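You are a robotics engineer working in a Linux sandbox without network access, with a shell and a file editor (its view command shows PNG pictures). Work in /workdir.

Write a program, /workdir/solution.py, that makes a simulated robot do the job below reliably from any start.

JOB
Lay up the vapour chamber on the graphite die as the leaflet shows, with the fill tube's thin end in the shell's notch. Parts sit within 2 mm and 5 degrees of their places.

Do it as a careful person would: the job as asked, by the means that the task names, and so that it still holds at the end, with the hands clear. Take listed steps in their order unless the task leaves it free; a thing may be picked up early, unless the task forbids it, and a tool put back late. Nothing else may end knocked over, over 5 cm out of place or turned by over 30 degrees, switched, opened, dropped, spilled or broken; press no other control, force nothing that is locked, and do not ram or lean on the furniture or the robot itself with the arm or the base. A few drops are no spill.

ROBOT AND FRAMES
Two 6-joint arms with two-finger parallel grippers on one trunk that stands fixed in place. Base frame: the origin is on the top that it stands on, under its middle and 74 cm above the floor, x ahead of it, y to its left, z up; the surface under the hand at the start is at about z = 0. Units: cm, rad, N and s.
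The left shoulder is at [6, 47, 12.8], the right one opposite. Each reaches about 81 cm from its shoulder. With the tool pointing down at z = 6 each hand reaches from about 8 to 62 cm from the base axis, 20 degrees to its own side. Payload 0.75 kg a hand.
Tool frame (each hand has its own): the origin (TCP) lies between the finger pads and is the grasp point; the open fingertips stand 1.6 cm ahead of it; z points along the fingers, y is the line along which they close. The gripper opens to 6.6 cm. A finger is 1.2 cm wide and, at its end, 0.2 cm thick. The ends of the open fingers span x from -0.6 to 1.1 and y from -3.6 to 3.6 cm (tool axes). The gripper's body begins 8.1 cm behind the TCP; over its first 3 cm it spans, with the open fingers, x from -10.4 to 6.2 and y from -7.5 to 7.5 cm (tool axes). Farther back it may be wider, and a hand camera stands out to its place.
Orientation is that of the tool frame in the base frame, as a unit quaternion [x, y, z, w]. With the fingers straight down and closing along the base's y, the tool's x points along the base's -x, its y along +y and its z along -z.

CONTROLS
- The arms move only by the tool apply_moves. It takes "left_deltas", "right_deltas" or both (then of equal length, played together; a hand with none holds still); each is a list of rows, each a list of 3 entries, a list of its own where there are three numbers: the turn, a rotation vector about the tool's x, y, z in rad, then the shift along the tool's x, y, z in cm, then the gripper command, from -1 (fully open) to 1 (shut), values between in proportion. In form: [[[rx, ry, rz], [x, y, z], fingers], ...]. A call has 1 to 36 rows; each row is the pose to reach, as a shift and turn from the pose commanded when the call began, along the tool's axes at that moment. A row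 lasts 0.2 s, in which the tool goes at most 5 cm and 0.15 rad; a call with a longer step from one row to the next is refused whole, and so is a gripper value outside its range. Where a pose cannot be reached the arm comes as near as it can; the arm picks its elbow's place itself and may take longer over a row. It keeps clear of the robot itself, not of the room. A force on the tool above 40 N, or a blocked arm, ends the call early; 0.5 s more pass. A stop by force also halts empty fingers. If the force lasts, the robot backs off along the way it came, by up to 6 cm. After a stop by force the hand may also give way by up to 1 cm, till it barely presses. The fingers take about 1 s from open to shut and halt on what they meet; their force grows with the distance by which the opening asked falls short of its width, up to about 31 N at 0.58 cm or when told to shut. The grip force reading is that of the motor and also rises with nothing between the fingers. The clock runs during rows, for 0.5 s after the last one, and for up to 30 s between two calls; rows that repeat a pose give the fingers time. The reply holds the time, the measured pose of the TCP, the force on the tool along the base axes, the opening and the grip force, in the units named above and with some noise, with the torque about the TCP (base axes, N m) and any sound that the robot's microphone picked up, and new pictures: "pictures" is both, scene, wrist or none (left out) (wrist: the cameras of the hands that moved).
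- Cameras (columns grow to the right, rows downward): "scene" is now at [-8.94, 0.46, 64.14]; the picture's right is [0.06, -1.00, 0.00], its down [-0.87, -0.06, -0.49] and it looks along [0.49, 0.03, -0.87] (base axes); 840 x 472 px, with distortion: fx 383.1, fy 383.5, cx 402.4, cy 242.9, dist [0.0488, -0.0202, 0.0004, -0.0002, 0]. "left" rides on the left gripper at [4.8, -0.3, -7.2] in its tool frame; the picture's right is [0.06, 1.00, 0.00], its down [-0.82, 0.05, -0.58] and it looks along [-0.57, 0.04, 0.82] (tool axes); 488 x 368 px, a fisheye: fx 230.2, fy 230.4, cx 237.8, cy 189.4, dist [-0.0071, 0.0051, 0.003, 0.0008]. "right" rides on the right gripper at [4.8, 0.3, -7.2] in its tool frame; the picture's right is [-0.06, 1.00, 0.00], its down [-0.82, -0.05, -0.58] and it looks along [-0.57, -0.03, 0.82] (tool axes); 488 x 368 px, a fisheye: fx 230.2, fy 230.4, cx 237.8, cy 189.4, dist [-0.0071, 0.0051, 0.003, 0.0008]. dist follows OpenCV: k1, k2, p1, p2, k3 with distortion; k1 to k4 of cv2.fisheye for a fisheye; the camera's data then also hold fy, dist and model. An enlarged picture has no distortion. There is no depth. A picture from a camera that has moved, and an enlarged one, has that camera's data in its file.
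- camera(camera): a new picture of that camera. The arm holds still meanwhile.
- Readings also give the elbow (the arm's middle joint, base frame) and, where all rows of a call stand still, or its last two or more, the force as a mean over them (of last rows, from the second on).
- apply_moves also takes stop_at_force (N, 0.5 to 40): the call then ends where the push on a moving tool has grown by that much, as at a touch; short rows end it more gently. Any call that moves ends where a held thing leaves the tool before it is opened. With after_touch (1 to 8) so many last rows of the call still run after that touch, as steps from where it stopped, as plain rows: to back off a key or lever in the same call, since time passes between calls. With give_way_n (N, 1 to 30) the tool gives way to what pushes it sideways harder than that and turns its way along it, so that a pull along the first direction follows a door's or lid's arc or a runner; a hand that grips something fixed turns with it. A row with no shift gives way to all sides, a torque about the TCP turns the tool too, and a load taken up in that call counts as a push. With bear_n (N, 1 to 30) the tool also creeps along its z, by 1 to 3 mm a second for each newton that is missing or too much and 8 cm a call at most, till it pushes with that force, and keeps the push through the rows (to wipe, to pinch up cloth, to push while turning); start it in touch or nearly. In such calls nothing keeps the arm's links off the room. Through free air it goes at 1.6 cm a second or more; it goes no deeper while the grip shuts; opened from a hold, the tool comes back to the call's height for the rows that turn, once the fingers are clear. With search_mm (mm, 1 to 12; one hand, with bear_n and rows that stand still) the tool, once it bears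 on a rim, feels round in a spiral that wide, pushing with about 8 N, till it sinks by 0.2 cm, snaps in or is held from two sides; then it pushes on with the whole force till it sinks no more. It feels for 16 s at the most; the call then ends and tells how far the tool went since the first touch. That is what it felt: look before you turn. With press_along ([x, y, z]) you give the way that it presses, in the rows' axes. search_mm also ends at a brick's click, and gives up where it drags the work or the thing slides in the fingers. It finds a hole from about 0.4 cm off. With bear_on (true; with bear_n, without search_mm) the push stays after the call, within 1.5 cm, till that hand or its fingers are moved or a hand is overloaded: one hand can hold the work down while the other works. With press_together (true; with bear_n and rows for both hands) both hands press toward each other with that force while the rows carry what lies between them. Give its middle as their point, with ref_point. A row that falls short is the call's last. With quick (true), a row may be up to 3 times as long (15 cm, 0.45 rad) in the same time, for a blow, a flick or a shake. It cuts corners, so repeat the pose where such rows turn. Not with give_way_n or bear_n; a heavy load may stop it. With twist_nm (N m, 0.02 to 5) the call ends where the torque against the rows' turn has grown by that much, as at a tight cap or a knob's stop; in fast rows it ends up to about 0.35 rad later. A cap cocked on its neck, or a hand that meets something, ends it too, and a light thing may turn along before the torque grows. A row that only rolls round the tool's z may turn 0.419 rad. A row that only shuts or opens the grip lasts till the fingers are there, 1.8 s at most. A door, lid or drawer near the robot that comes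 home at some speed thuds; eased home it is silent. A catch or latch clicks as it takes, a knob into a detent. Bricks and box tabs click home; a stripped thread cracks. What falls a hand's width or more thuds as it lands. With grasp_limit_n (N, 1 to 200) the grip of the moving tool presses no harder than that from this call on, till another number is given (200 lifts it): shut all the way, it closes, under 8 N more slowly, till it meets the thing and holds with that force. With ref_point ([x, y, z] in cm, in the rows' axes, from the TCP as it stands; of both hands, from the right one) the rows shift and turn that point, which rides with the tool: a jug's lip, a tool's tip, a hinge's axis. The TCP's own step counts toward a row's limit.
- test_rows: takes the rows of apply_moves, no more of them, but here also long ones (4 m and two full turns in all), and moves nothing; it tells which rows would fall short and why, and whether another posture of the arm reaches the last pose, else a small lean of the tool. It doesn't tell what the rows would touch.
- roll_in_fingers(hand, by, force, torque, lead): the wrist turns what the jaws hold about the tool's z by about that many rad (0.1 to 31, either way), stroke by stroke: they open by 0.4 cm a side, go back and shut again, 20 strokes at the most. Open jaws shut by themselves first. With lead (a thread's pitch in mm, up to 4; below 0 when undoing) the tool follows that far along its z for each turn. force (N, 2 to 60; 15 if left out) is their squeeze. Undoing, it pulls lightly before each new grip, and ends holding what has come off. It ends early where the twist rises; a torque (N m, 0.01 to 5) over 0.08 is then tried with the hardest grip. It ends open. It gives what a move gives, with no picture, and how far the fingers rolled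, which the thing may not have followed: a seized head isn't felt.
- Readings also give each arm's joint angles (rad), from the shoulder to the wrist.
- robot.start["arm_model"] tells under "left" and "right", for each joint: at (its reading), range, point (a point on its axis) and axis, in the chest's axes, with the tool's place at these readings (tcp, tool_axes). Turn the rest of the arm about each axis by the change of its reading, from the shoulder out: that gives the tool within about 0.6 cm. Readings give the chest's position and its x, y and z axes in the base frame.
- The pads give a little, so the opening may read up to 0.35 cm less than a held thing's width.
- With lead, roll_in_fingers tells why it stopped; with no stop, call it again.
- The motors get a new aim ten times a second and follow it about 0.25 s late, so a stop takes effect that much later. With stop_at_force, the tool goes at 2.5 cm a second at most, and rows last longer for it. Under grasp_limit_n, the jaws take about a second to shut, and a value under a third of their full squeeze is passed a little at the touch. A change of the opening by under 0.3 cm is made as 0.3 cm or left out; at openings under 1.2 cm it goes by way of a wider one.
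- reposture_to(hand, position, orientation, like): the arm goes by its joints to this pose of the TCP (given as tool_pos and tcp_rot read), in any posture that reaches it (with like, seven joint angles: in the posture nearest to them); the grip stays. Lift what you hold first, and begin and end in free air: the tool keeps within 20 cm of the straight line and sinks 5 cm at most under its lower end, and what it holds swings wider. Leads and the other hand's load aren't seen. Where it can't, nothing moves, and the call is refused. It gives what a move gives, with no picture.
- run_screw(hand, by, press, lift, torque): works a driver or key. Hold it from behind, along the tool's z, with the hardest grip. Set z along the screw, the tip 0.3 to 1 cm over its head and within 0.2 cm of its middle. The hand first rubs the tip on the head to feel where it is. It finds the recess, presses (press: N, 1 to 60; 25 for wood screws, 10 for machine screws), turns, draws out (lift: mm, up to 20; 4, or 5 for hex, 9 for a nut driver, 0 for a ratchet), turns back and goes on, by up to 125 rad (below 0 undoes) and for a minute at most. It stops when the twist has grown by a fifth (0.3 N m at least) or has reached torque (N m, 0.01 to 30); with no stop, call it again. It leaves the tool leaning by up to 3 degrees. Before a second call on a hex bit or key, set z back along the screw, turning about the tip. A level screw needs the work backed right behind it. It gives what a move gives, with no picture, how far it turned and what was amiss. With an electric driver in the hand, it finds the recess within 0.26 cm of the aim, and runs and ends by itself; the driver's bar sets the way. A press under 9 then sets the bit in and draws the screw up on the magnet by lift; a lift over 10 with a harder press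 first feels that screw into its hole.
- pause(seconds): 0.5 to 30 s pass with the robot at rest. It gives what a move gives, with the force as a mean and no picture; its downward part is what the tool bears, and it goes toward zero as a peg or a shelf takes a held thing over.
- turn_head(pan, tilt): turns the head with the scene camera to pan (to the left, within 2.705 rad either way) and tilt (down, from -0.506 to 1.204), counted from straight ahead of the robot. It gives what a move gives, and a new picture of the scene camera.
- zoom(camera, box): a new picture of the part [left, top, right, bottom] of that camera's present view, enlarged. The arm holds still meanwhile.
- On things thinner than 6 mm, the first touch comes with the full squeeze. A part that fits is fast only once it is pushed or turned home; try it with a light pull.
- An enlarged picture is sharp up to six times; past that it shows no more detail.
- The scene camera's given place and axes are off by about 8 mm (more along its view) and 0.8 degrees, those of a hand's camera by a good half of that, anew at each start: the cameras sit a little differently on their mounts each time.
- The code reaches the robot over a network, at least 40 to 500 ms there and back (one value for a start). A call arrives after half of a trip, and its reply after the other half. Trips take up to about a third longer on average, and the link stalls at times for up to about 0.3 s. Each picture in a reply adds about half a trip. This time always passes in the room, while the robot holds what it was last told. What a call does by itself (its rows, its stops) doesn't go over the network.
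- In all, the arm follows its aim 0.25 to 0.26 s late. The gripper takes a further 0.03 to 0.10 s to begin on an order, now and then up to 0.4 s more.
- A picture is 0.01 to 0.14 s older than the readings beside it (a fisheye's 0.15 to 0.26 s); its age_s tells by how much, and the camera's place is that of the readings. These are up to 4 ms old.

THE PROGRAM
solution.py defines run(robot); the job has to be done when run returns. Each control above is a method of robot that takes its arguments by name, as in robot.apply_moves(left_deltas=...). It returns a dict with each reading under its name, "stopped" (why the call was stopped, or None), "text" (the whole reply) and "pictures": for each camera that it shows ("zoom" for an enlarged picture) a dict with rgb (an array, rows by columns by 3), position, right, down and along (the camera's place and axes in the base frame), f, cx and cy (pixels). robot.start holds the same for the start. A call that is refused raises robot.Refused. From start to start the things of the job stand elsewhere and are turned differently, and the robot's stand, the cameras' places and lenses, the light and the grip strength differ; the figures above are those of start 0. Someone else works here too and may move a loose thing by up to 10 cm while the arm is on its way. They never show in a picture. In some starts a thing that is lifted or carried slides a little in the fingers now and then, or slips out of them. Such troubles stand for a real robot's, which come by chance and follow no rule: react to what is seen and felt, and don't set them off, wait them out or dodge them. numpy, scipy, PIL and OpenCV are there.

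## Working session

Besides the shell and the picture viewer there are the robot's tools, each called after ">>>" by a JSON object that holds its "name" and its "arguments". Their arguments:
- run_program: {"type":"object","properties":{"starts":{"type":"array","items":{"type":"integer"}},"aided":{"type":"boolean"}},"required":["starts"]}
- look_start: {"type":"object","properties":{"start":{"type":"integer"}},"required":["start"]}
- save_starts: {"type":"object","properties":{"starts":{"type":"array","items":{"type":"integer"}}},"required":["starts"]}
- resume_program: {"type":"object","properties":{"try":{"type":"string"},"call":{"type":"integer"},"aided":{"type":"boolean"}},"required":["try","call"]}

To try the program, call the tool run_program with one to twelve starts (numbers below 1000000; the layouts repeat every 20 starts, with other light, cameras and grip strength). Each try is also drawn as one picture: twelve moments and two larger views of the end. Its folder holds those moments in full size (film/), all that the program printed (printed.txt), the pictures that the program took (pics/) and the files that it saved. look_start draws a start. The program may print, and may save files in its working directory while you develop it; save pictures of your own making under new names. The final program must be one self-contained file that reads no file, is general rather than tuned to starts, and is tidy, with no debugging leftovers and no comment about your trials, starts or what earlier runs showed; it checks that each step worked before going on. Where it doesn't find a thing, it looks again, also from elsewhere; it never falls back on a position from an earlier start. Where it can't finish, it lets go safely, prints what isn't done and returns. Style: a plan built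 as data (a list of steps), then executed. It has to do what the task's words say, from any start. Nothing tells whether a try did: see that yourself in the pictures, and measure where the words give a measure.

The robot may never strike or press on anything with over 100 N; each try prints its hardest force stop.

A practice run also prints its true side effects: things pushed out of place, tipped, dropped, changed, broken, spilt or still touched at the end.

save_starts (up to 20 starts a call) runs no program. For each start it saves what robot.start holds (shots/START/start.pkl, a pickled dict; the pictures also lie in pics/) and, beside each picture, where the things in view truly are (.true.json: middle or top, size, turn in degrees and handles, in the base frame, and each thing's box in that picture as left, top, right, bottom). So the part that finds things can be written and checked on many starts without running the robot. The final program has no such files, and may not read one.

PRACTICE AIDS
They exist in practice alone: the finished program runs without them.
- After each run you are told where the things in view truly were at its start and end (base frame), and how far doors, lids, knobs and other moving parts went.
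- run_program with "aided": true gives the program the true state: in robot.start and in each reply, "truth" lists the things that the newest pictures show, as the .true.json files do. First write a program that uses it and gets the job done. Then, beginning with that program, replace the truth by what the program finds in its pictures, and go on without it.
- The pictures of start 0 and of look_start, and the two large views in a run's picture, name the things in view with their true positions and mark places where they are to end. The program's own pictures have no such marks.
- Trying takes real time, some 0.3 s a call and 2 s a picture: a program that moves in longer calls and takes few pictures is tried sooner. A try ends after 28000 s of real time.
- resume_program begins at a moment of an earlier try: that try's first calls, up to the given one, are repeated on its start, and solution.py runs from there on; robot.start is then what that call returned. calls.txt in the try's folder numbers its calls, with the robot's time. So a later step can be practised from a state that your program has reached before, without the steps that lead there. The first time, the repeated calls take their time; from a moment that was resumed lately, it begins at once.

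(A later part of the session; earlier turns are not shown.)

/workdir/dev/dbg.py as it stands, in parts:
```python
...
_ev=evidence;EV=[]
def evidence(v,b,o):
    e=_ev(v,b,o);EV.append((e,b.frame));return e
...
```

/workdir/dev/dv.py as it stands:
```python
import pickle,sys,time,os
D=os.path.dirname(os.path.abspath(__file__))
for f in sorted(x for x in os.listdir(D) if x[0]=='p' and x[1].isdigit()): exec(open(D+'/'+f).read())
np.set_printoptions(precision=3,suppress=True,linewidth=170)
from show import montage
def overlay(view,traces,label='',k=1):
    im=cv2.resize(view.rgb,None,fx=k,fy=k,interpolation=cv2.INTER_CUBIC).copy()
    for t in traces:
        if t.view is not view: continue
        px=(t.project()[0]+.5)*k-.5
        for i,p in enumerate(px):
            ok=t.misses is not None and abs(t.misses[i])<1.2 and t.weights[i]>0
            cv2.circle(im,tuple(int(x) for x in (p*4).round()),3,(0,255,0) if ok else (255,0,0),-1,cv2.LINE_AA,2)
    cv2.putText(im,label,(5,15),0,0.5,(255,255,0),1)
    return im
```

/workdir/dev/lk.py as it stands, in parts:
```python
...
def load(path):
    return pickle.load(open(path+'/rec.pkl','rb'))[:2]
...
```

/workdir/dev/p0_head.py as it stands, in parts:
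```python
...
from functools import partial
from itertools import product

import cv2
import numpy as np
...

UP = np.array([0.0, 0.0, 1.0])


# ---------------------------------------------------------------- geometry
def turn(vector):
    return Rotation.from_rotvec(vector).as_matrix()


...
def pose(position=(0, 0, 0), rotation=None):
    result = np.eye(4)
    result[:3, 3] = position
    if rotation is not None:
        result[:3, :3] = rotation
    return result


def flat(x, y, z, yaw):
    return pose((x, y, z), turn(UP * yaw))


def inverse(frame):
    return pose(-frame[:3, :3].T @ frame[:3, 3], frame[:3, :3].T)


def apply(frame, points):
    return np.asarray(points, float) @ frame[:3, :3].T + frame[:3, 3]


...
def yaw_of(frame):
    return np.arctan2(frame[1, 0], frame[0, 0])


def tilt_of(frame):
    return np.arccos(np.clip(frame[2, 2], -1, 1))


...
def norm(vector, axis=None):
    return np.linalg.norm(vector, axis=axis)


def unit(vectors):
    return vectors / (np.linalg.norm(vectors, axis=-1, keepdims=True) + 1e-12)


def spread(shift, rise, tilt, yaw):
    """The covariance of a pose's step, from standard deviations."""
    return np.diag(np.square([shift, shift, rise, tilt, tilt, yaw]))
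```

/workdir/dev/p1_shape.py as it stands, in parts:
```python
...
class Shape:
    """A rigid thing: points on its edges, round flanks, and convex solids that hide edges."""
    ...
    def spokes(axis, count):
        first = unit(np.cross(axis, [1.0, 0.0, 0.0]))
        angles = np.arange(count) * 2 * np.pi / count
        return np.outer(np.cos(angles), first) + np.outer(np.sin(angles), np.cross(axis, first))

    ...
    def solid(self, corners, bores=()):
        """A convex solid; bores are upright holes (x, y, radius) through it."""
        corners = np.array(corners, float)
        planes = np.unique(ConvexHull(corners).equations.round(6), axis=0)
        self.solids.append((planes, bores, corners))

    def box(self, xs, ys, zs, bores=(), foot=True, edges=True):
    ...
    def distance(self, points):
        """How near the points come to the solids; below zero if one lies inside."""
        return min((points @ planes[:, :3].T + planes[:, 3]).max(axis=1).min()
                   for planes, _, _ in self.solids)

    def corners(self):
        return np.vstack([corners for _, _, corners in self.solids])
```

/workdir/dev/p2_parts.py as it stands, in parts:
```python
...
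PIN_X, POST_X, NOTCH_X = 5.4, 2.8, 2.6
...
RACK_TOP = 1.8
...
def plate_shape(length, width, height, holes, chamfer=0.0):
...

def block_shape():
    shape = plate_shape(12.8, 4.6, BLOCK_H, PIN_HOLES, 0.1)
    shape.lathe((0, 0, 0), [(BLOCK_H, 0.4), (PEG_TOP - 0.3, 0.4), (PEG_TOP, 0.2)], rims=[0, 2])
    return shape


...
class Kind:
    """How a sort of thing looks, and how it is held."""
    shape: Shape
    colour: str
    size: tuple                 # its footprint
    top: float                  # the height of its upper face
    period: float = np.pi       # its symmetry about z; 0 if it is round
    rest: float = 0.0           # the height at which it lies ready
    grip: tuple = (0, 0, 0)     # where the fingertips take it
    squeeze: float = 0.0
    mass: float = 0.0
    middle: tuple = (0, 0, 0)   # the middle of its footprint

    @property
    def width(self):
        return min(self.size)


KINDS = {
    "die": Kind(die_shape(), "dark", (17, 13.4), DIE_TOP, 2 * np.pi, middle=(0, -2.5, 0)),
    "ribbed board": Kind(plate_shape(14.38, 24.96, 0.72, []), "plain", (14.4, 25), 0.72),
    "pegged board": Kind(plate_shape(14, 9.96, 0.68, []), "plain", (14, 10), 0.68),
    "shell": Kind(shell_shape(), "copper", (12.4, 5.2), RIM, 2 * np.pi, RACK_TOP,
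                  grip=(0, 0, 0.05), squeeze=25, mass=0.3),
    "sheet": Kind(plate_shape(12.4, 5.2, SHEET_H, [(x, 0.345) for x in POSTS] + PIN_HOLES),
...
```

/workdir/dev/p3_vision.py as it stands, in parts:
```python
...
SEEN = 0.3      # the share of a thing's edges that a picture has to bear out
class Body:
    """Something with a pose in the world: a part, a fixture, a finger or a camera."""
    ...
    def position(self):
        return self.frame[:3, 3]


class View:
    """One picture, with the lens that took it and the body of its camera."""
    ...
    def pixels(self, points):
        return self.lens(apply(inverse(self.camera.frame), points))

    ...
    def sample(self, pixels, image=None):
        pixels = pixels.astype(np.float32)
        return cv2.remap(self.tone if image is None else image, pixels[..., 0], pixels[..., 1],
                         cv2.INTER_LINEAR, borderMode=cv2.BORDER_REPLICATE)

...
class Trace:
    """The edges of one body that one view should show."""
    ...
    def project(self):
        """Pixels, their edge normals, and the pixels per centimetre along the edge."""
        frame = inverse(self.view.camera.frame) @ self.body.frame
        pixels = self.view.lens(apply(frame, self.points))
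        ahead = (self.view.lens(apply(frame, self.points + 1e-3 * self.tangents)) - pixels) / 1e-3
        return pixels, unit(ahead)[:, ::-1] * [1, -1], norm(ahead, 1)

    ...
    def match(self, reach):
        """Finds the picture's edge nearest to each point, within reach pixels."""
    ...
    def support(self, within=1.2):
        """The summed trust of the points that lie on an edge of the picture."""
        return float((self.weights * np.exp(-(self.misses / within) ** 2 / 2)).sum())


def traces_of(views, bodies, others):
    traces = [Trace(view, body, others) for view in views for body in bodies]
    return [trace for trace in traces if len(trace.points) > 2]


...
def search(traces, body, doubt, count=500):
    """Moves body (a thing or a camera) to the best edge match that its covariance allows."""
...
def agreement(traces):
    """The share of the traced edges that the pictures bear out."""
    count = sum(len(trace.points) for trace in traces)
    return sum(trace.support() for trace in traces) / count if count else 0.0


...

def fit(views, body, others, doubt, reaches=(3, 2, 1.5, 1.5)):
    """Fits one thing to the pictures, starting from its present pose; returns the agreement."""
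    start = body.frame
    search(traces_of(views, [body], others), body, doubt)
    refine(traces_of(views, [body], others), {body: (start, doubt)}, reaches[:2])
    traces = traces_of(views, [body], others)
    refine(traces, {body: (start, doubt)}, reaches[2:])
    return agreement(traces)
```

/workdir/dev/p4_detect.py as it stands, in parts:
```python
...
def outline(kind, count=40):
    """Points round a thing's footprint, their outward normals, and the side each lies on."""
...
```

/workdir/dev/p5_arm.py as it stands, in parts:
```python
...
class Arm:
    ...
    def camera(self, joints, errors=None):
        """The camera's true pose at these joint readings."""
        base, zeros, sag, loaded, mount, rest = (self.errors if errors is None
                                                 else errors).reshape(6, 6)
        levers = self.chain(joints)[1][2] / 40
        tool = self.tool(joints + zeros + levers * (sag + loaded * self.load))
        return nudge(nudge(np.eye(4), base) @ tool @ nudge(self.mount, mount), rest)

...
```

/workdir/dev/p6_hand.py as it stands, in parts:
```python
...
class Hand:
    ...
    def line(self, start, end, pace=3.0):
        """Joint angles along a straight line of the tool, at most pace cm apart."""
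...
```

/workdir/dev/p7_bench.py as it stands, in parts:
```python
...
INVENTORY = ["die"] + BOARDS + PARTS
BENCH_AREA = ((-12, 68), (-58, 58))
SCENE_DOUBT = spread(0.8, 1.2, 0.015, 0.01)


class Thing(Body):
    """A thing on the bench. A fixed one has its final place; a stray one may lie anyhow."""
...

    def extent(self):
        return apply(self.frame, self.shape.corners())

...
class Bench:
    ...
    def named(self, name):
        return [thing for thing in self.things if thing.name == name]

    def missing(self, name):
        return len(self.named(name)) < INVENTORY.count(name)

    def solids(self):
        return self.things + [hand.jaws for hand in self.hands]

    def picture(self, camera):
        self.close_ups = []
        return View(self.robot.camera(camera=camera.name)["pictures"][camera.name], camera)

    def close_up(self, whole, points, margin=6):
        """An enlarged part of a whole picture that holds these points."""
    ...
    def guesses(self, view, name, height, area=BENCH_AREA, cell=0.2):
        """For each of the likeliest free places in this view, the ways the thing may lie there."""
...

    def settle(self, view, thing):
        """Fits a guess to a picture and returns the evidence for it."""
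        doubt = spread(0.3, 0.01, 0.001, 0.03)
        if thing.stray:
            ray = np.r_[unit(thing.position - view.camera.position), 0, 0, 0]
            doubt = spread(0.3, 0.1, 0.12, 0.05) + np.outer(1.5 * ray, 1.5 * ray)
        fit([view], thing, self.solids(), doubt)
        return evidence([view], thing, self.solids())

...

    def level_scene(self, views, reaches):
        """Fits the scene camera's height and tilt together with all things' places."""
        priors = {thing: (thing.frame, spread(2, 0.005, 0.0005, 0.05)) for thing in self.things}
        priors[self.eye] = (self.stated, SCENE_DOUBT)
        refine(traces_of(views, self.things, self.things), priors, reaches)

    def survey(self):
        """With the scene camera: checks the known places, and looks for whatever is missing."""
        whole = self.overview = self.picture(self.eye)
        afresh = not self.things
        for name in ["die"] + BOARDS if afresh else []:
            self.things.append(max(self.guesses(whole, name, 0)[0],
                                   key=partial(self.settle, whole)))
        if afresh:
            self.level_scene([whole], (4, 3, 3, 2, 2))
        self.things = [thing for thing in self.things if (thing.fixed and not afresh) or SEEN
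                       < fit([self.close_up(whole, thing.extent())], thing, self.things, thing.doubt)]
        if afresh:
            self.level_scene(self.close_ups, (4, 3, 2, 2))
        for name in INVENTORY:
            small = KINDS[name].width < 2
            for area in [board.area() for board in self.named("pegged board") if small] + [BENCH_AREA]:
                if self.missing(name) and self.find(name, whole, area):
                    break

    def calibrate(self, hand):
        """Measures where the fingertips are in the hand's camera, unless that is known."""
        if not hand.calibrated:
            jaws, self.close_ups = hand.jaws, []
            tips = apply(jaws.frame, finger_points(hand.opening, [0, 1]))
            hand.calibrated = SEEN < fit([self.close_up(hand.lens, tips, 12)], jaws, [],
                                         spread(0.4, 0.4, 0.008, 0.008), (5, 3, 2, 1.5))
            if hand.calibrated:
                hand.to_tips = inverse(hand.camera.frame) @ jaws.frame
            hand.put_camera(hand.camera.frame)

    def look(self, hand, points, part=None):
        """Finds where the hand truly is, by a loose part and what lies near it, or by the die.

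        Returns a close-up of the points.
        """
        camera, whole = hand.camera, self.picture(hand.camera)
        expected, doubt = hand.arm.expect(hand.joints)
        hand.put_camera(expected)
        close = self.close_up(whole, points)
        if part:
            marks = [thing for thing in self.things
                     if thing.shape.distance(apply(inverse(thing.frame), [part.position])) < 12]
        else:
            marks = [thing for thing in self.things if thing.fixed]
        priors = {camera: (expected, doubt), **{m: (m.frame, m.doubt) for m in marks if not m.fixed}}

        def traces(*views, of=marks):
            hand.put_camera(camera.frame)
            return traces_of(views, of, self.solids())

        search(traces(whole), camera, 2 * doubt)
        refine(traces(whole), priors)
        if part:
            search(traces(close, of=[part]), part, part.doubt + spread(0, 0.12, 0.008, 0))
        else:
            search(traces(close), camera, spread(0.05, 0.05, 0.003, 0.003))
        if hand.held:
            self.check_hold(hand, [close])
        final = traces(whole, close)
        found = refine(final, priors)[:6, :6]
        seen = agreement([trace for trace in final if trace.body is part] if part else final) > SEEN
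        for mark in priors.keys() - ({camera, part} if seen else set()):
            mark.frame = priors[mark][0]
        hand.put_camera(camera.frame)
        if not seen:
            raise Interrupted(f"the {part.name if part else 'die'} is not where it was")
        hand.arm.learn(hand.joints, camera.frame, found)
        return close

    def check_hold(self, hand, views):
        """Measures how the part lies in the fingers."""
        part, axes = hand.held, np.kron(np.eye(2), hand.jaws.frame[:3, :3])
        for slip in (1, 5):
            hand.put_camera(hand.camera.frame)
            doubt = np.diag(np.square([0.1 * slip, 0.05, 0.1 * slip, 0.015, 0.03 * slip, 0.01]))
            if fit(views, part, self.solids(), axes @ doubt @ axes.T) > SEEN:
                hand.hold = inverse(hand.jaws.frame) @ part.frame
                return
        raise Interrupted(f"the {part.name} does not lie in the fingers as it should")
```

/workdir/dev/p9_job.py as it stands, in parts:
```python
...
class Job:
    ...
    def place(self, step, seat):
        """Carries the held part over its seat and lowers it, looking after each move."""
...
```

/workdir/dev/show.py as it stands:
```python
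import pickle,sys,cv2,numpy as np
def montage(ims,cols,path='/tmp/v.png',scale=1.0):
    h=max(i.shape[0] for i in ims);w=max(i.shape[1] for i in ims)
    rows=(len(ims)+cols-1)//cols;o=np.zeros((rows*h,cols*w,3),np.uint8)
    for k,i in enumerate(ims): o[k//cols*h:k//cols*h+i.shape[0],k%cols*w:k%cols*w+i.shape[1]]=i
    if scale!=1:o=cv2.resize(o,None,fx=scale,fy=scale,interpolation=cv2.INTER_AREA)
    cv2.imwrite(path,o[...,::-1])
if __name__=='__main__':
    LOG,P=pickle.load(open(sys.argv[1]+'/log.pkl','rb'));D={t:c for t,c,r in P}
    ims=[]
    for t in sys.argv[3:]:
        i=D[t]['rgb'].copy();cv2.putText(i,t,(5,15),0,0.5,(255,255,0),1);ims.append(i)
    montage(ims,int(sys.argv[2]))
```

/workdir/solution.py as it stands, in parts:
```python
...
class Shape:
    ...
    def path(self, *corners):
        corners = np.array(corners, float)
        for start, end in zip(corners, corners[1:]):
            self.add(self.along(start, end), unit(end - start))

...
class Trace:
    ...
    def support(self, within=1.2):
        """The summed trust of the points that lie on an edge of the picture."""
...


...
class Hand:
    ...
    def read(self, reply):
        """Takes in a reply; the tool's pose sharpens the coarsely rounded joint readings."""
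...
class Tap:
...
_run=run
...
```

View /tmp/v.png

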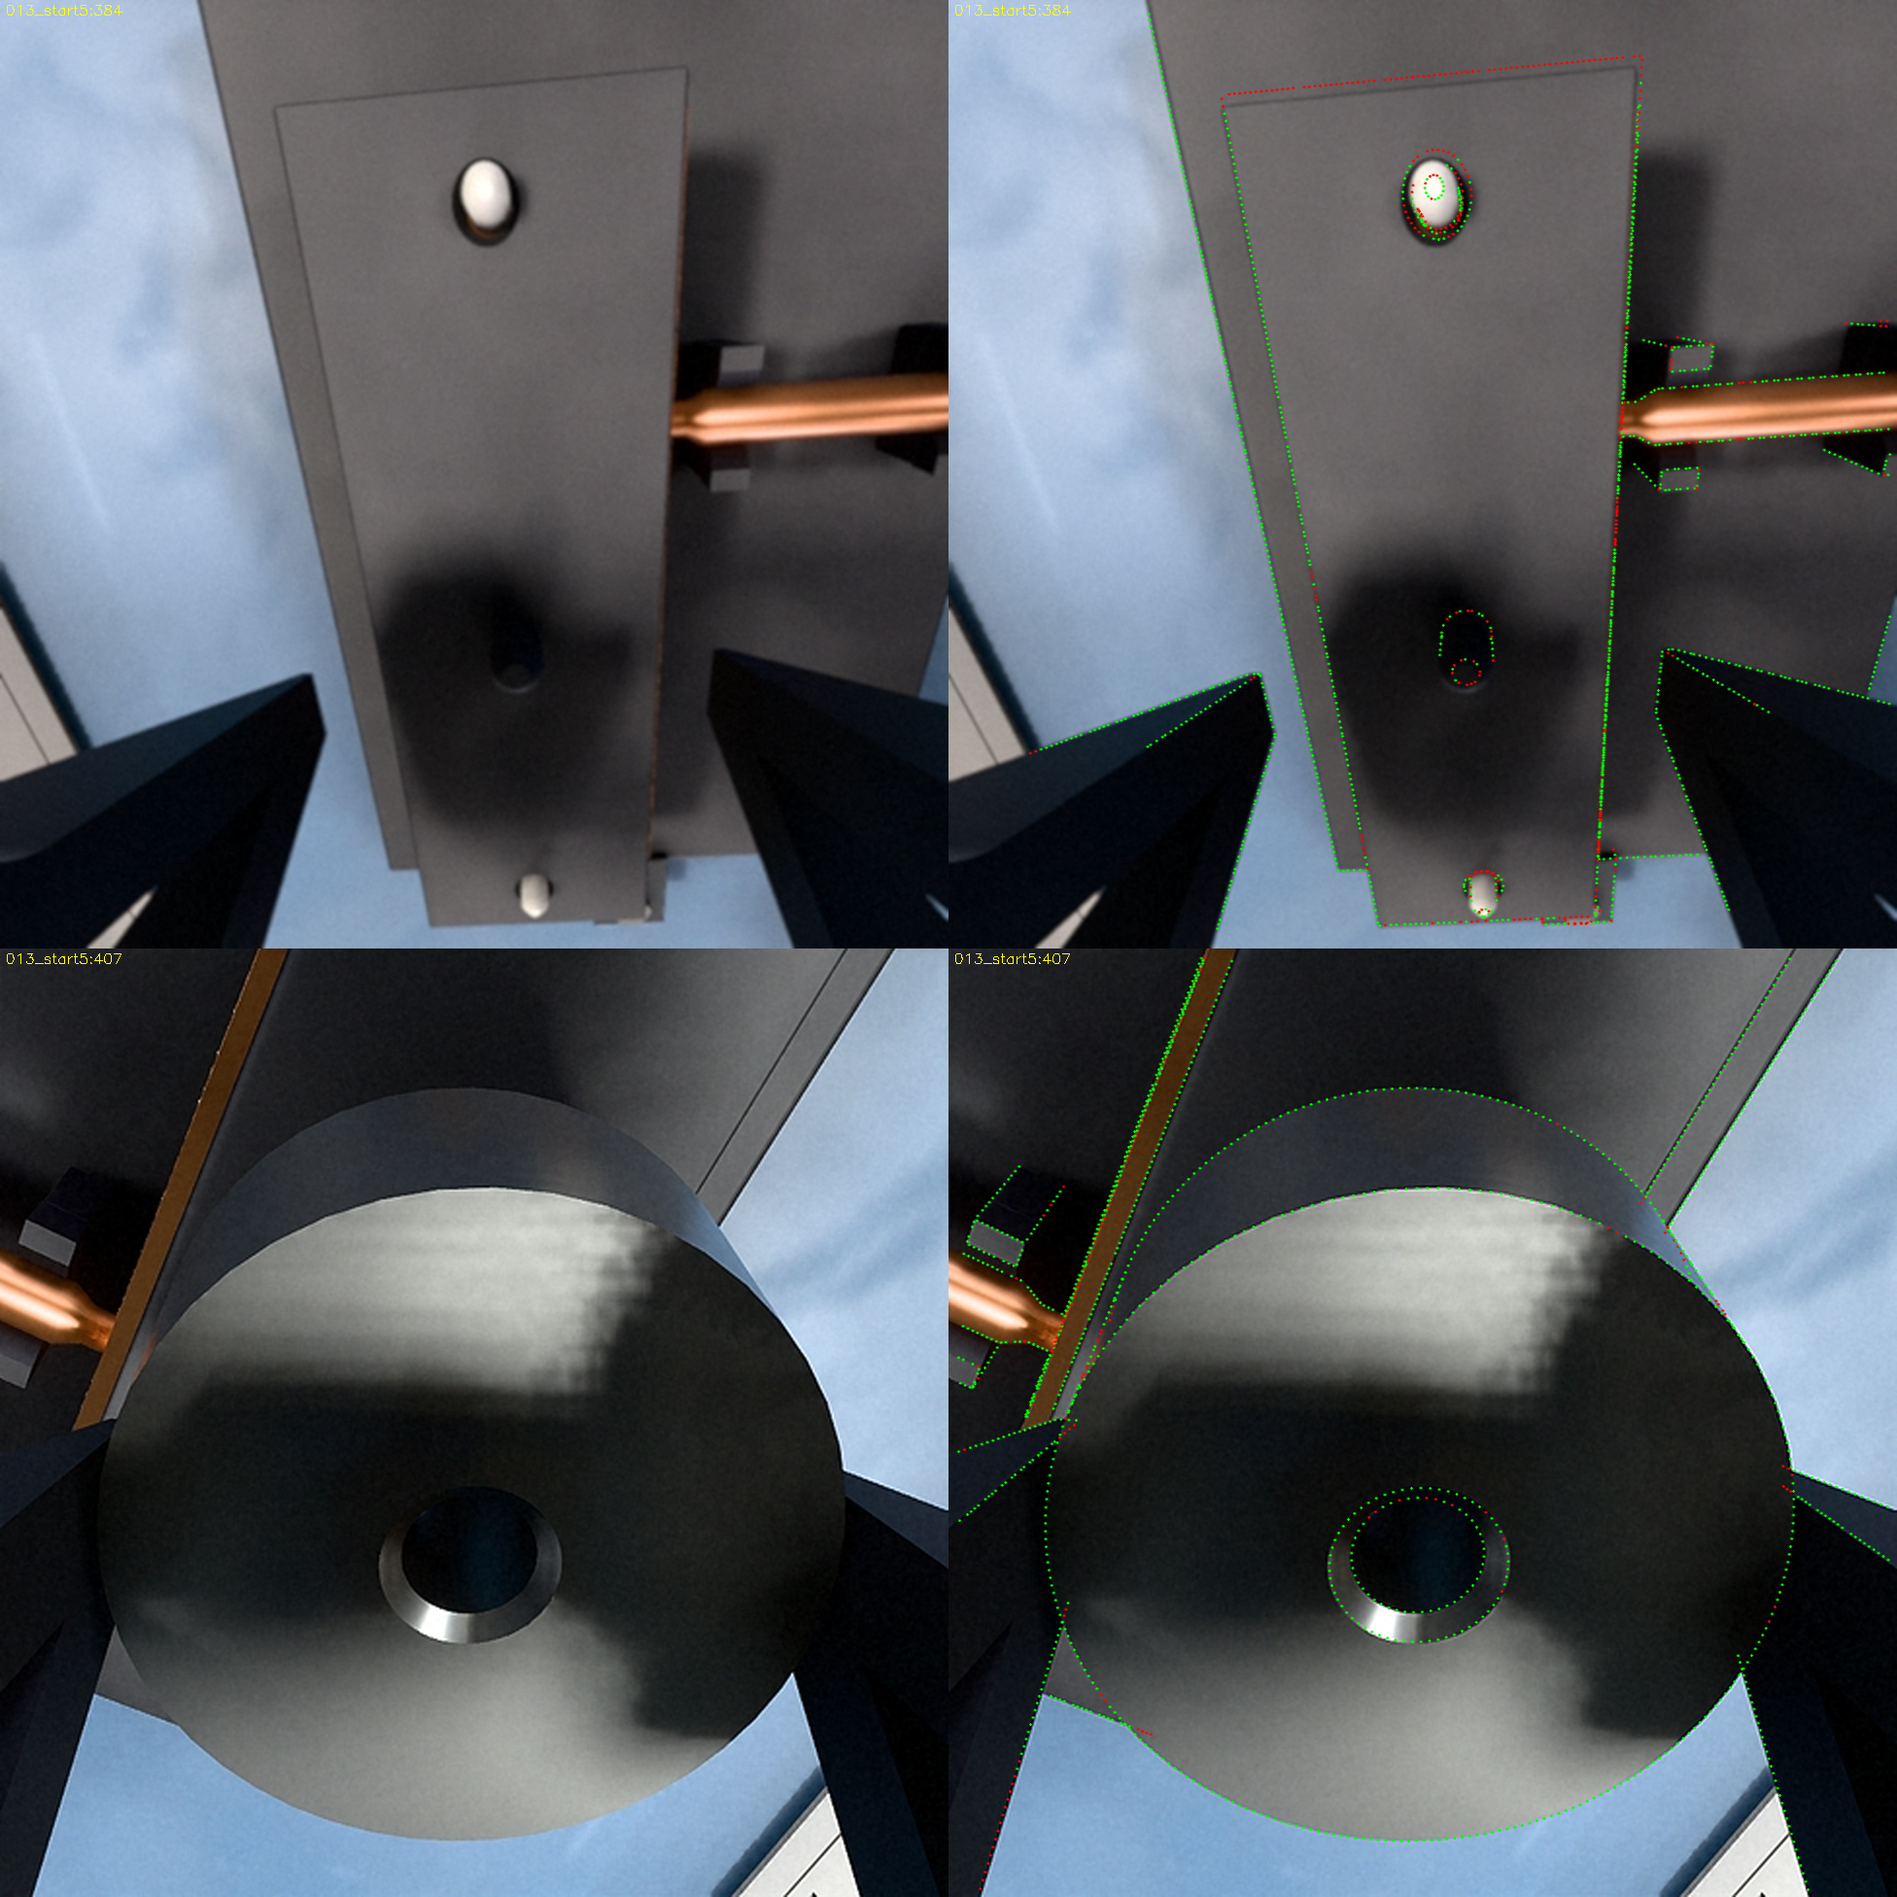

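```bash
cd /workdir/dev; export OMP_NUM_THREADS=1 OPENBLAS_NUM_THREADS=1; cat > rp.py <<'E'
"""replay: python rp.py run hookfile"""
import sys,glob,pickle,os
d=os.path.abspath(glob.glob('/workdir/runs/'+sys.argv[1]+'*')[0]);RR=pickle.load(open(d+'/rec.pkl','rb'))[0]
class Fake:
    start=RR[0][2];i=0
    class Refused(Exception): pass
    def __getattr__(s,n):
        def g(**k):
            s.i+=1;assert RR[s.i][0]==n,(s.i,n,RR[s.i][0]);return RR[s.i][2]
        return g
exec(open(d+'/solution.py').read())
if len(sys.argv)>2: exec(open(sys.argv[2]).read())
os.chdir('/tmp');_run(Tap(Fake()))
E
cat > /tmp/hook.py <<'E'
_ag=agreement
def agreement(tr):
    a=_ag(tr)
    if NCALL[0]>=164:
        print('AG',a,[(t.body.name,len(t.points),round(t.support(),1)) for t in tr])
    if NCALL[0]>166: os._exit(0)
    return a
E
time python rp.py 013_start1 /tmp/hook.py | grep -v "joints allow" | tail -22 | cut -c1-260
```

```text
[142 212]    shift 0.66 [-0.4 -0.   4.8] mm [-0.   0.2  0.1] deg F [0.2, -0.2, -3.6]
[145 214] look l [34.75  5.45  9.01] innov [-0.4  0.3  0.5] mm [-0.5  0.2 -0.5] deg  die:0.84 shel:0.44 wick:0.46 ring:0.53 hold [ 0.08  0.   -0.04] d [ 1.1 -0.2 -0.2] mm [ 0.1  0.6 -0. ] deg MISS [ 1.5  2.2 52.2] mm [ 0.   0.7 -0.3] deg 0.6s
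[147 219]    stroke [ 0.7 -0.6 -0.6] mm [0.1 0.2 0.2] deg
[149 219] look l [34.7   5.19  5.44] innov [ 0.3  0.2 -0.4] mm [ 0.1 -0.   0.2] deg  shel:0.07 wick:0.27 ring:0.52 hold [ 0.09  0.   -0.05] d [ 0.  0. -0.] mm [ 0.2 -0.4 -0. ] deg MISS [ 1.  -0.4 16.5] mm [-0.2  0.1  0.4] deg 0.6s
[150 223]    stroke [-0.3 -0.2  0.7] mm [-0.3 -0.2 -0.1] deg
[152 223] look l [34.58  5.18  4.74] innov [ 0.1 -0.3 -0.2] mm [-0.1 -0.1  0. ] deg  wick:0.25 ring:0.48 hold [ 0.09  0.01 -0.05] d [ 0.   0.  -0.1] mm [-0.1 -0.2  0. ] deg MISS [-0.2 -0.4  9.6] mm [-0.6 -0.5 -0. ] deg 0.6s
[153 227]    shift -0.77 [ 0.9 -0.2 -6.3] mm [-0.  -0.1  0.1] deg F [0.6, -0.8, 4.9]
[155 227] look l [34.66  5.2   4.01] innov [-0.2  0.4 -1. ] mm [ 0.1  0.  -0. ] deg  ring:0.44 hold [ 0.15  0.   -0.1 ] d [ 0.6 -0.  -0.5] mm [ 0.1 17.  -0. ] deg MISS [0.3 0.4 2.7] mm [15.   6.5  0.1] deg 0.7s
[156 230]    shift 0.93 [-0.1 -0.2  6.4] mm [ 0.1  0.1 -0.1] deg F [-0.1, -0.6, -5.9]
[157 233]    stroke [-0.3  0.9 -0.2] mm [0.1 0.  0.1] deg
[158 235]    stroke [0.7 0.2 0.6] mm [-0.1  0.1 -0.3] deg
[159 237]    stroke [ 0.4 -0.1  0.1] mm [-0.   0.1 -0.2] deg
[161 237] look l [34.69  5.09  4.83] innov [ 0.1 -0.5  1.2] mm [0.2 0.1 0. ] deg  shel:0.38 wick:0.38 ring:0.54 hold [ 0.19  0.01 -0.19] d [ 0.4  0.  -0.8] mm [-0.1 -3.   0. ] deg MISS [ 0.2  0.1 10.9] mm [-2.5 -1.  -0.1] deg 0.6s
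[162 240]    shift -0.74 [ 0.3 -0.6 -5.9] mm [ 0.1 -0.  -0.5] deg F [-1.0, -0.7, 5.1]
AG 0.11659956967411722 [('ring', 168, 19.6)]
AG 0.48394824107642126 [('ring', 158, 76.5)]
AG 0.28600712438195525 [('die', 309, 97.1), ('shell', 449, 156.3), ('wick', 167, 25.4), ('ring', 105, 12.2), ('shell', 37, 5.1), ('wick', 36, 15.1), ('ring', 20, 10.1)]
[164 240] look l [34.72  5.02  4.24] innov [-0. -0.  0.] mm [ 0. -0.  0.] deg  hold [ 0.26  0.   -0.21] d [ 0.8 -0.  -0.3] mm [ 0.4 12.8 -0.1] deg MISS [0.2 0.2 4.9] mm [ 9.2  4.4 -0.6] deg 0.7s
ring on post 2: the die is not where it was
[164 240] RECOVER {'keep_hold': True}
[166 247]    shift 7.95 [-1.  -1.2 78.6] mm [ 0.1  0.2 -0.5] deg F [-0.1, 0.2, -6.1]
[167 248] PLACE ring on post 2 [34.57  5.31  3.81]
real	0m35.844s
user	0m34.463s
sys	0m1.200s
```

```bash
cd /workdir/dev; export OMP_NUM_THREADS=1 OPENBLAS_NUM_THREADS=1; cat > bd.py <<'E'
from dv import *
import glob
REC,LOOKS,SURV=pickle.load(open('../runs/013_start1/rec.pkl','rb'))
S=SURV[-1];eye=Body('scene',None,S['eye']);things=[Thing(n,f) for n,f,x in S['things']]
ims=[]
for i,n in ((312,'ribbed board'),(313,'pegged board')):
    v=View(list(REC[i][2]['pictures'].values())[0],eye);b=[t for t in things if t.name==n][0]
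    c=0.025 if i==312 else 0.0125
    xs=np.arange(-8,8,c);ys=np.arange(-13,13,c) if i==312 else np.arange(-6,6,c)
    g=np.stack(np.meshgrid(xs,ys,[1.8]),-1)[:,:,0]
    im=v.sample(v.pixels(apply(b.frame,g)),v.rgb).copy()
    for x in range(-8,8): cv2.line(im,(int((x+8)/c),0),(int((x+8)/c),len(ys)),(255,0,0) if x==0 else (255,255,0),1)
    for y in range(int(ys[0]),int(ys[-1])+1): cv2.line(im,(0,int((y-ys[0])/c)),(len(xs),int((y-ys[0])/c)),(255,0,0) if y==0 else (255,255,0),1)
    ims.append(im);print(n,apply(inverse(b.frame),eye.position))
S=SURV[0];T=[Thing(n,f) for n,f,x in S['things']]
for r in ('013_start0','013_start1','013_start2','013_start5'):
    T=[Thing(n,f) for n,f,x in pickle.load(open('../runs/%s/rec.pkl'%r,'rb'))[2][0]['things']]
    for t in T:
        if t.kind.rest:
            b=[u for u in T if u.name==('pegged board' if t.kind.width<2 else 'ribbed board')][0]
            f=inverse(b.frame)@t.frame;print(r,t.name,f[:3,3],round(np.degrees(yaw_of(f))))
montage(ims,2)
E
python bd.py
```

```text
ribbed board [-10.207  44.43   63.468]
pegged board [19.415 21.598 63.54 ]
013_start0 shell [0.028 8.504 1.801] -180
013_start0 sheet [ 0.019 -8.53   1.796] 0
013_start0 wick [ 0.027 -0.022  1.792] 0
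013_start0 ring [ 4.536 -2.618  1.801] -85
013_start0 ring [ 0.007 -2.62   1.798] -85
013_start0 ring [-4.524 -2.622  1.795] -85
013_start0 tube [-2.296  1.653  2.197] 180
013_start1 shell [0.005 8.407 1.794] -180
013_start1 sheet [-0.045 -8.647  1.811] 0
013_start1 wick [-0.036 -0.13   1.797] 0
013_start1 ring [ 4.514 -2.673  1.799] -115
013_start1 ring [-0.036 -2.672  1.798] -115
013_start1 ring [-4.589 -2.669  1.796] -115
013_start1 tube [-2.353  1.625  2.198] 180
013_start2 shell [0.045 8.087 1.799] -180
013_start2 sheet [ 0.011 -8.918  1.814] 0
013_start2 wick [ 0.022 -0.433  1.802] 0
013_start2 ring [ 4.614 -2.651  1.804] -74
013_start2 ring [ 0.053 -2.656  1.805] -74
013_start2 ring [-4.511 -2.658  1.806] -74
013_start2 tube [-2.262  1.645  2.204] 180
013_start5 shell [-0.002  8.451  1.781] 180
013_start5 sheet [ 0.011 -8.577  1.818] 0
013_start5 wick [ 0.024 -0.064  1.8  ] 0
013_start5 ring [-0.046 -2.561  1.805] -72
013_start5 ring [ 4.459 -2.561  1.805] -72
013_start5 ring [-4.55  -2.56   1.805] -72
013_start5 tube [-2.332  1.705  2.198] 180
```

View /tmp/v.png

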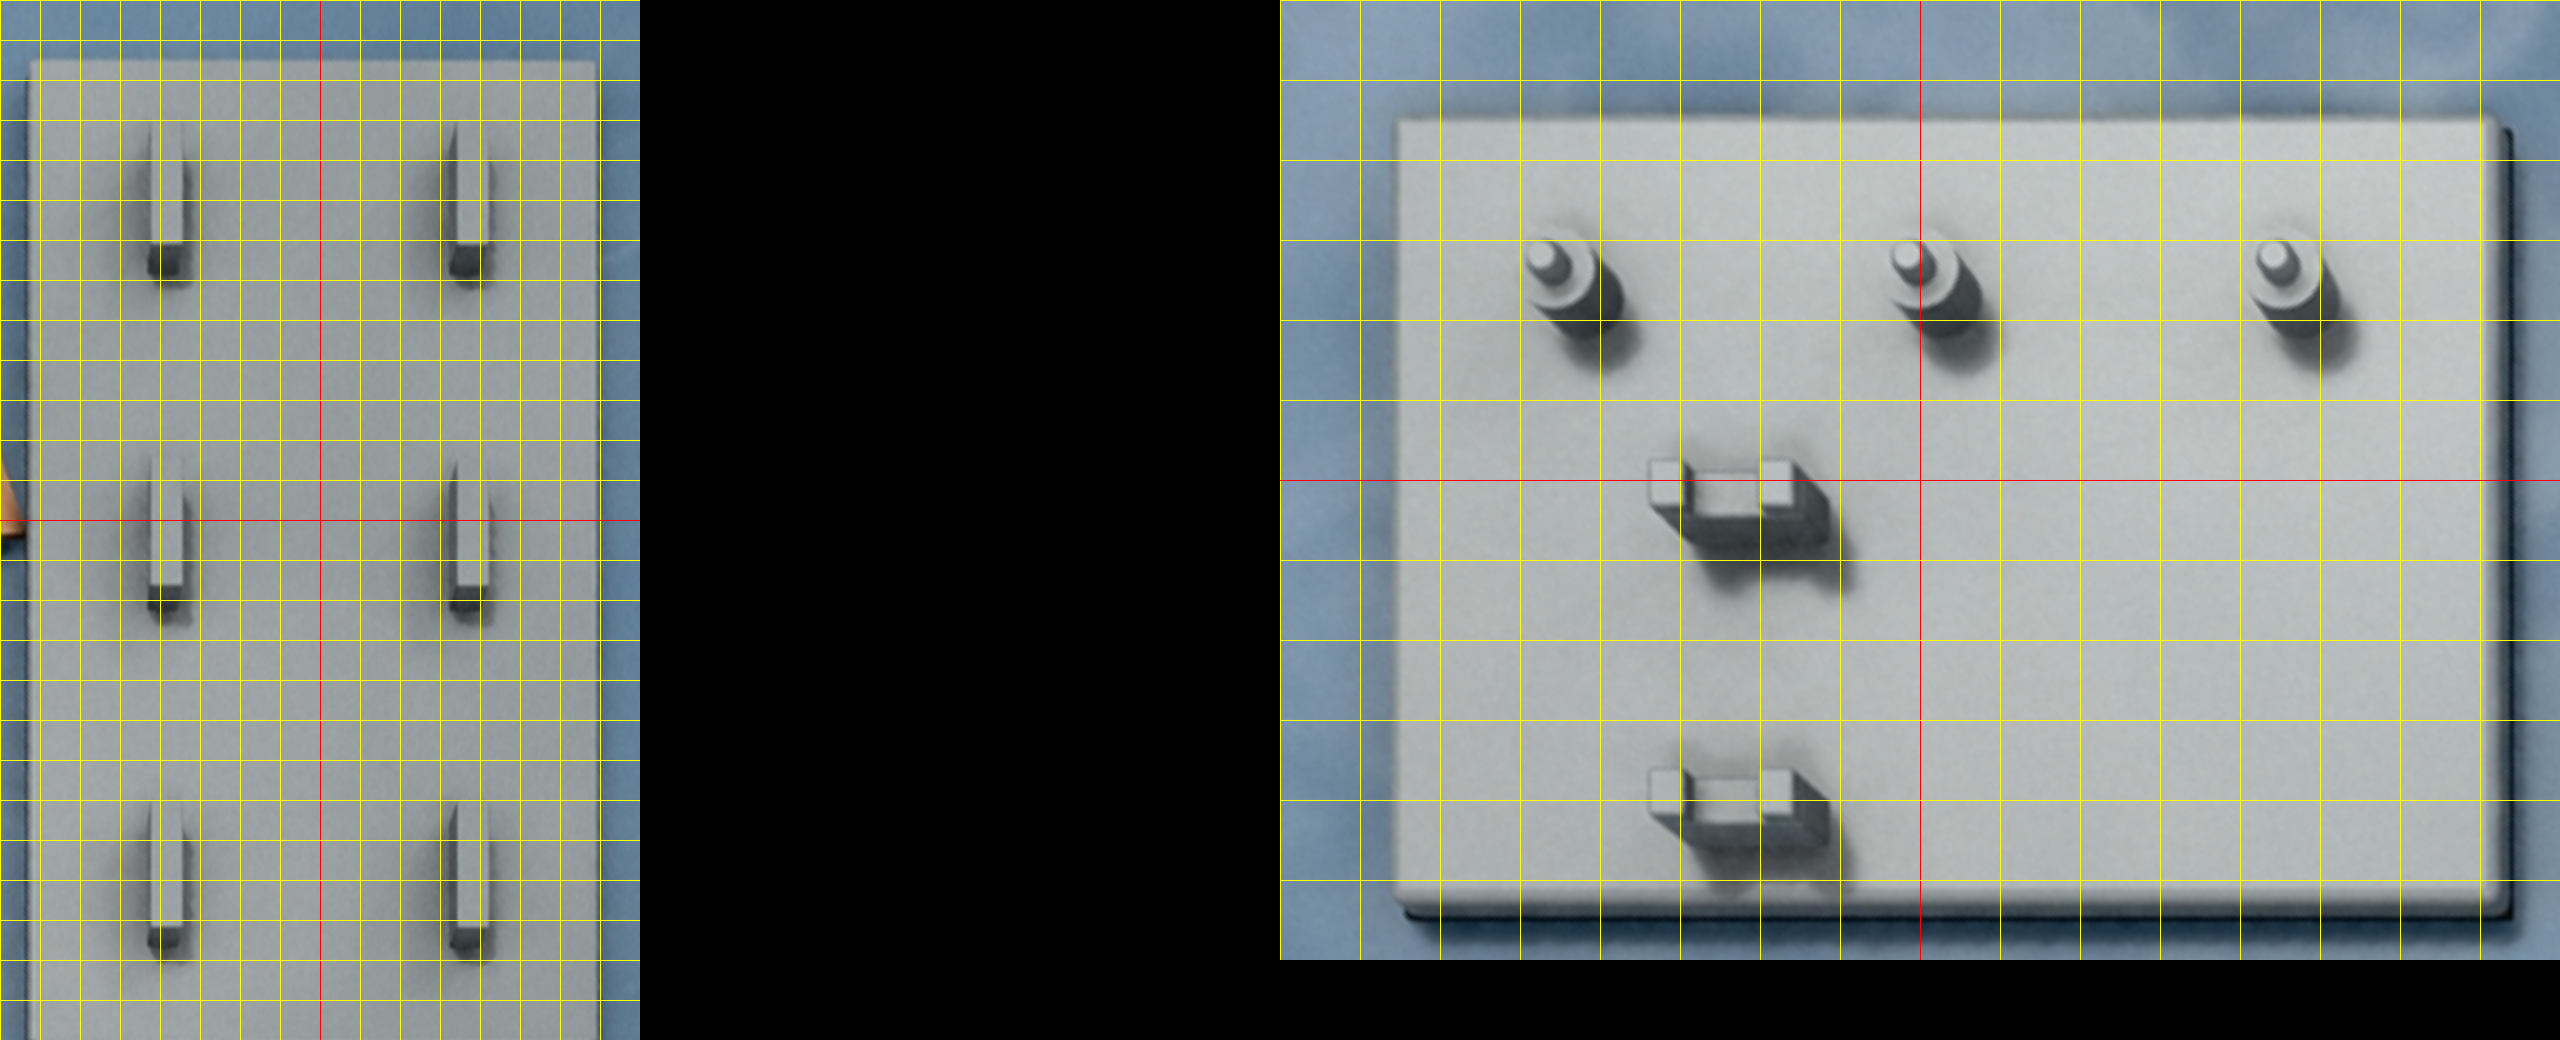

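```bash
cd /workdir/dev; mkdir -p old/c4; cp p[0-9]_*.py dbg.py old/c4/; python - <<'E'
import re
def sub(f,a,b,n=1):
    s=open(f).read();assert s.count(a)>=1,(f,a);assert n==0 or s.count(a)==n,(f,a,s.count(a));open(f,'w').write(s.replace(a,b))
# shapes
sub('p2_parts.py','''def block_shape():''','''def ribbed_board_shape():
    shape = plate_shape(14.38, 24.96, 0.72, [])
    for x, y in product((-3.82, 3.82), (-8.52, 0, 8.52)):
        shape.box((x - 0.4, x + 0.4), (y - 1.55, y + 1.55), (0, RACK_TOP), edges=False)
    return shape


def pegged_board_shape():
    shape = plate_shape(14, 9.96, 0.68, [])
    for x in (-4.53, 0, 4.53):
        shape.solid(0.5 * np.vstack([Shape.spokes(UP, 8)] * 2) + (x, -2.62, 0)
                    + np.repeat([0, RACK_TOP], 8)[:, None] * UP)
    for y in (0.15, 4.0):
        shape.box((-3.2, -1.4), (y - 0.28, y + 0.28), (0.68, RACK_TOP), foot=False)
    return shape


def block_shape():''')
sub('p2_parts.py','Kind(plate_shape(14.38, 24.96, 0.72, []), "plain", (14.4, 25), 0.72)','Kind(ribbed_board_shape(), "plain", (14.4, 25), 0.72)')
sub('p2_parts.py','Kind(plate_shape(14, 9.96, 0.68, []), "plain", (14, 10), 0.68)','Kind(pegged_board_shape(), "plain", (14, 10), 0.68, 2 * np.pi)')
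sub('p2_parts.py','''    middle: tuple = (0, 0, 0)   # the middle of its footprint
''','''    middle: tuple = (0, 0, 0)   # the middle of its footprint
    mark_x: float = 0.0         # where along its length it shows which way round it lies
''')
sub('p2_parts.py','grip=(0, 0, 0.05), squeeze=25, mass=0.3),','grip=(0, 0, 0.05), squeeze=25, mass=0.3, mark_x=NOTCH_X),')
# vision
sub('p3_vision.py','''        """The summed trust of the points that lie on an edge of the picture."""
        return float((self.weights * np.exp(-(self.misses / within) ** 2 / 2)).sum())''','''        """For each point, how surely it lies on an edge of the picture."""
        return self.weights * np.exp(-(self.misses / within) ** 2 / 2)''')
sub('p3_vision.py','return sum(trace.support() for trace in traces) / count','return sum(trace.support().sum() for trace in traces) / count')
s=open('p3_vision.py').read()
i=s.index('def evidence(');j=s.index('def fit(')
s=s[:i]+'''def matched(view, bodies, others):
    traces = traces_of([view], bodies, others)
    for trace in traces:
        trace.match(2)
    return traces


def evidence(view, body, others):
    """How much better the picture is explained with the body than without; below zero if worse.

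    Edges of the picture that other things explain do not count for the body.
    """
    others = [other for other in others if other is not body]
    own, size = matched(view, [body], others), len(Trace(view, body, []).points)
    if not own or size < 20:
        return -1.0
    before, after = matched(view, others, others), matched(view, others, others + [body])
    claimed = np.vstack([(-99, -99)] + [trace.targets[trace.support() > SEEN] for trace in after])
    apart = own[0].targets - claimed[KDTree(claimed).query(own[0].targets)[1]]
    fresh = (norm(apart, 1) > 5) | (np.abs((apart * own[0].project()[1]).sum(axis=1)) > 1)
    merits = [sum((trace.support() - SEEN).sum() for trace in traces) for traces in (after, before)]
    return ((own[0].support() - SEEN)[fresh].sum() + merits[0] - merits[1]) / size


'''+s[j:]
open('p3_vision.py','w').write(s)
# bench
s=open('p7_bench.py').read()
i=s.index('    @property\n    def doubt');j=s.index('    def extent(')
s=s[:i]+'''    @property
    def doubt(self):
        return spread(0.2, 0.2, 0.03, 0.02) if self.stray else spread(0.15, 0.01, 0.001, 0.015)

    def underside(self):
        rim = outline(self.kind)[0]
        points = np.vstack([rim * share for share in (1, 0.6, 0.3)])
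        return apply(self.frame, np.c_[points, [self.shape.corners()[:, 2].min()] * len(points)])

'''+s[j:]
i=s.index('    def settle(');j=s.index('    def level_scene(')
s=s[:i]+'''    def clearance(self, points, but):
        """How near the points come to the bench and the things on it; below zero if they enter."""
        return min([points[:, 2].min()]
                   + [thing.shape.distance(apply(inverse(thing.frame), points))
                      for thing in self.things if thing is not but])

    def surface(self, thing, ray, depth):
        """Moves a thing back along the line of sight till it lies no deeper than this in others."""
        while self.clearance(thing.underside(), thing) < -depth:
            thing.frame = pose(-0.15 * ray) @ thing.frame

    def settle(self, view, thing):
        """Fits a guess to a picture and returns the evidence for it. A stray one may lie aslant."""
        if not thing.stray:
            fit([view], thing, self.solids(), spread(0.3, 0.01, 0.001, 0.03))
            return evidence(view, thing, self.solids())
        ray = unit(thing.position - view.camera.position)
        lowest = flat(*(thing.position - ray * thing.position[2] / ray[2]), yaw_of(thing.frame))
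        doubt = spread(0.3, 0.1, 0.09, 0.07) + np.pad(0.7 * np.outer(ray, ray), (0, 3))
        fits = []
        for seed in [thing.frame] + [lowest @ pose(rotation=turn(tilt)) for tilt in TILTS]:
            thing.frame = seed
            self.surface(thing, ray, 0.1)
            fit([view], thing, [hand.jaws for hand in self.hands], doubt)
            self.surface(thing, ray, 0.3)
            fits.append((evidence(view, thing, self.solids()) - 0.05 * tilt_of(thing.frame),
                         thing.frame))
        score, thing.frame = max(fits, key=first)
        return score

    def find(self, name, whole, areas, heights):
        """Looks for one more thing of this name within these areas; tells whether it is there."""
        fits = []
        for area, height in product(areas, heights):
            view, cell = whole, np.clip(np.ptp(area, axis=1).max() / 250, 0.06, 0.2)
            if area is not BENCH_AREA:
                view = self.close_up(whole, [(x, y, height) for x, y in product(*area)])
            fits += [(self.settle(self.close_up(whole, things[0].extent()), thing), thing)
                     for things in self.guesses(view, name, height, area, cell) for thing in things]
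            score, thing = max(fits, key=first, default=(0, None))
            if score > PLAIN_TO_SEE:
                break
        if score > 0.05:
            self.things.append(thing)
        return score > 0.05

'''+s[j:]
s=s.replace('''SCENE_DOUBT = spread(0.8, 1.2, 0.015, 0.01)
''','''SCENE_DOUBT = spread(0.8, 1.2, 0.015, 0.01)
TILTS = np.vstack([np.zeros(3), 0.2 * Shape.spokes(UP, 4), 0.4 * Shape.spokes(UP, 8)])
PLAIN_TO_SEE = 0.25     # the evidence at which the search for a thing ends
''')
i=s.index('        for name in INVENTORY:\n');j=s.index('    def calibrate(')
s=s[:i]+'''        for name in INVENTORY:
            places = self.named("pegged board") + self.named("die") * self.touched
            areas = [place.area() for place in places if KINDS[name].width < 2]
            if self.missing(name):
                self.find(name, whole, areas + [BENCH_AREA], [KINDS[name].rest])

'''+s[j:]
s=s.replace('''        if part:
            search(traces(close, of=[part]), part, part.doubt + spread(0, 0.12, 0.008, 0))
        else:
            search(traces(close), camera, spread(0.05, 0.05, 0.003, 0.003))
''','''        if not part:
            search(traces(whole, close), camera, spread(0.05, 0.05, 0.003, 0.003))
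        elif part.stray and norm(part.position - hand.jaws.position) > 6:
            self.settle(close, part)
            priors[part] = (part.frame, part.doubt)
        else:
            search(traces(close, of=[part]), part, part.doubt + spread(0, 0.12, 0.008, 0))
''')
s=s.replace('''        seen = agreement([trace for trace in final if trace.body is part] if part else final) > SEEN
''','''        seen = (agreement([trace for trace in final if trace.body is part]) > SEEN if part
                else agreement(final) > 0.8 * SEEN)
''')
s=s.replace('''    def check_hold(''','''    def lies_reversed(self, view, part):
        """Whether the picture shows the part's ends the other way round than supposed."""
        others, merit = [thing for thing in self.solids() if thing is not part], 0
        for sign, yaw in ((-1, 0), (1, np.pi)):
            for trace in matched(view, [Thing(part.name, part.frame @ flat(0, 0, 0, yaw))], others):
                telling = np.abs(np.abs(trace.points[:, 0]) - part.kind.mark_x) < 0.45
                merit += sign * (trace.support() - SEEN)[telling].sum()
        return merit > 3

    def check_hold(''')
open('p7_bench.py','w').write(s)
sub('p0_head.py','from itertools import product\n','from itertools import product\nfrom operator import itemgetter\n')
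sub('p0_head.py','UP = np.array([0.0, 0.0, 1.0])\n','UP = np.array([0.0, 0.0, 1.0])\nfirst = itemgetter(0)\n')
E
grep -n "first\b" p[0-9]*.py
```

```text
p0_head.py:20:first = itemgetter(0)
p1_shape.py:33:        first = unit(np.cross(axis, [1.0, 0.0, 0.0]))
p1_shape.py:35:        return np.outer(np.cos(angles), first) + np.outer(np.sin(angles), np.cross(axis, first))
p4_detect.py:41:    """Likely level poses of a thing at this height, best first, from a top view of the area."""
p6_hand.py:71:        for first in range(0, len(path), 36):
p6_hand.py:72:            part = path[first:first + 36]
p6_hand.py:131:        """Opens or shuts the fingers, with the arm's aim eased first so that it does not creep."""
p7_bench.py:120:        score, thing.frame = max(fits, key=first)
p7_bench.py:132:            score, thing = max(fits, key=first, default=(0, None))
p9_job.py:75:        """A thing of this name that is still to be used; a stray one comes first."""
```

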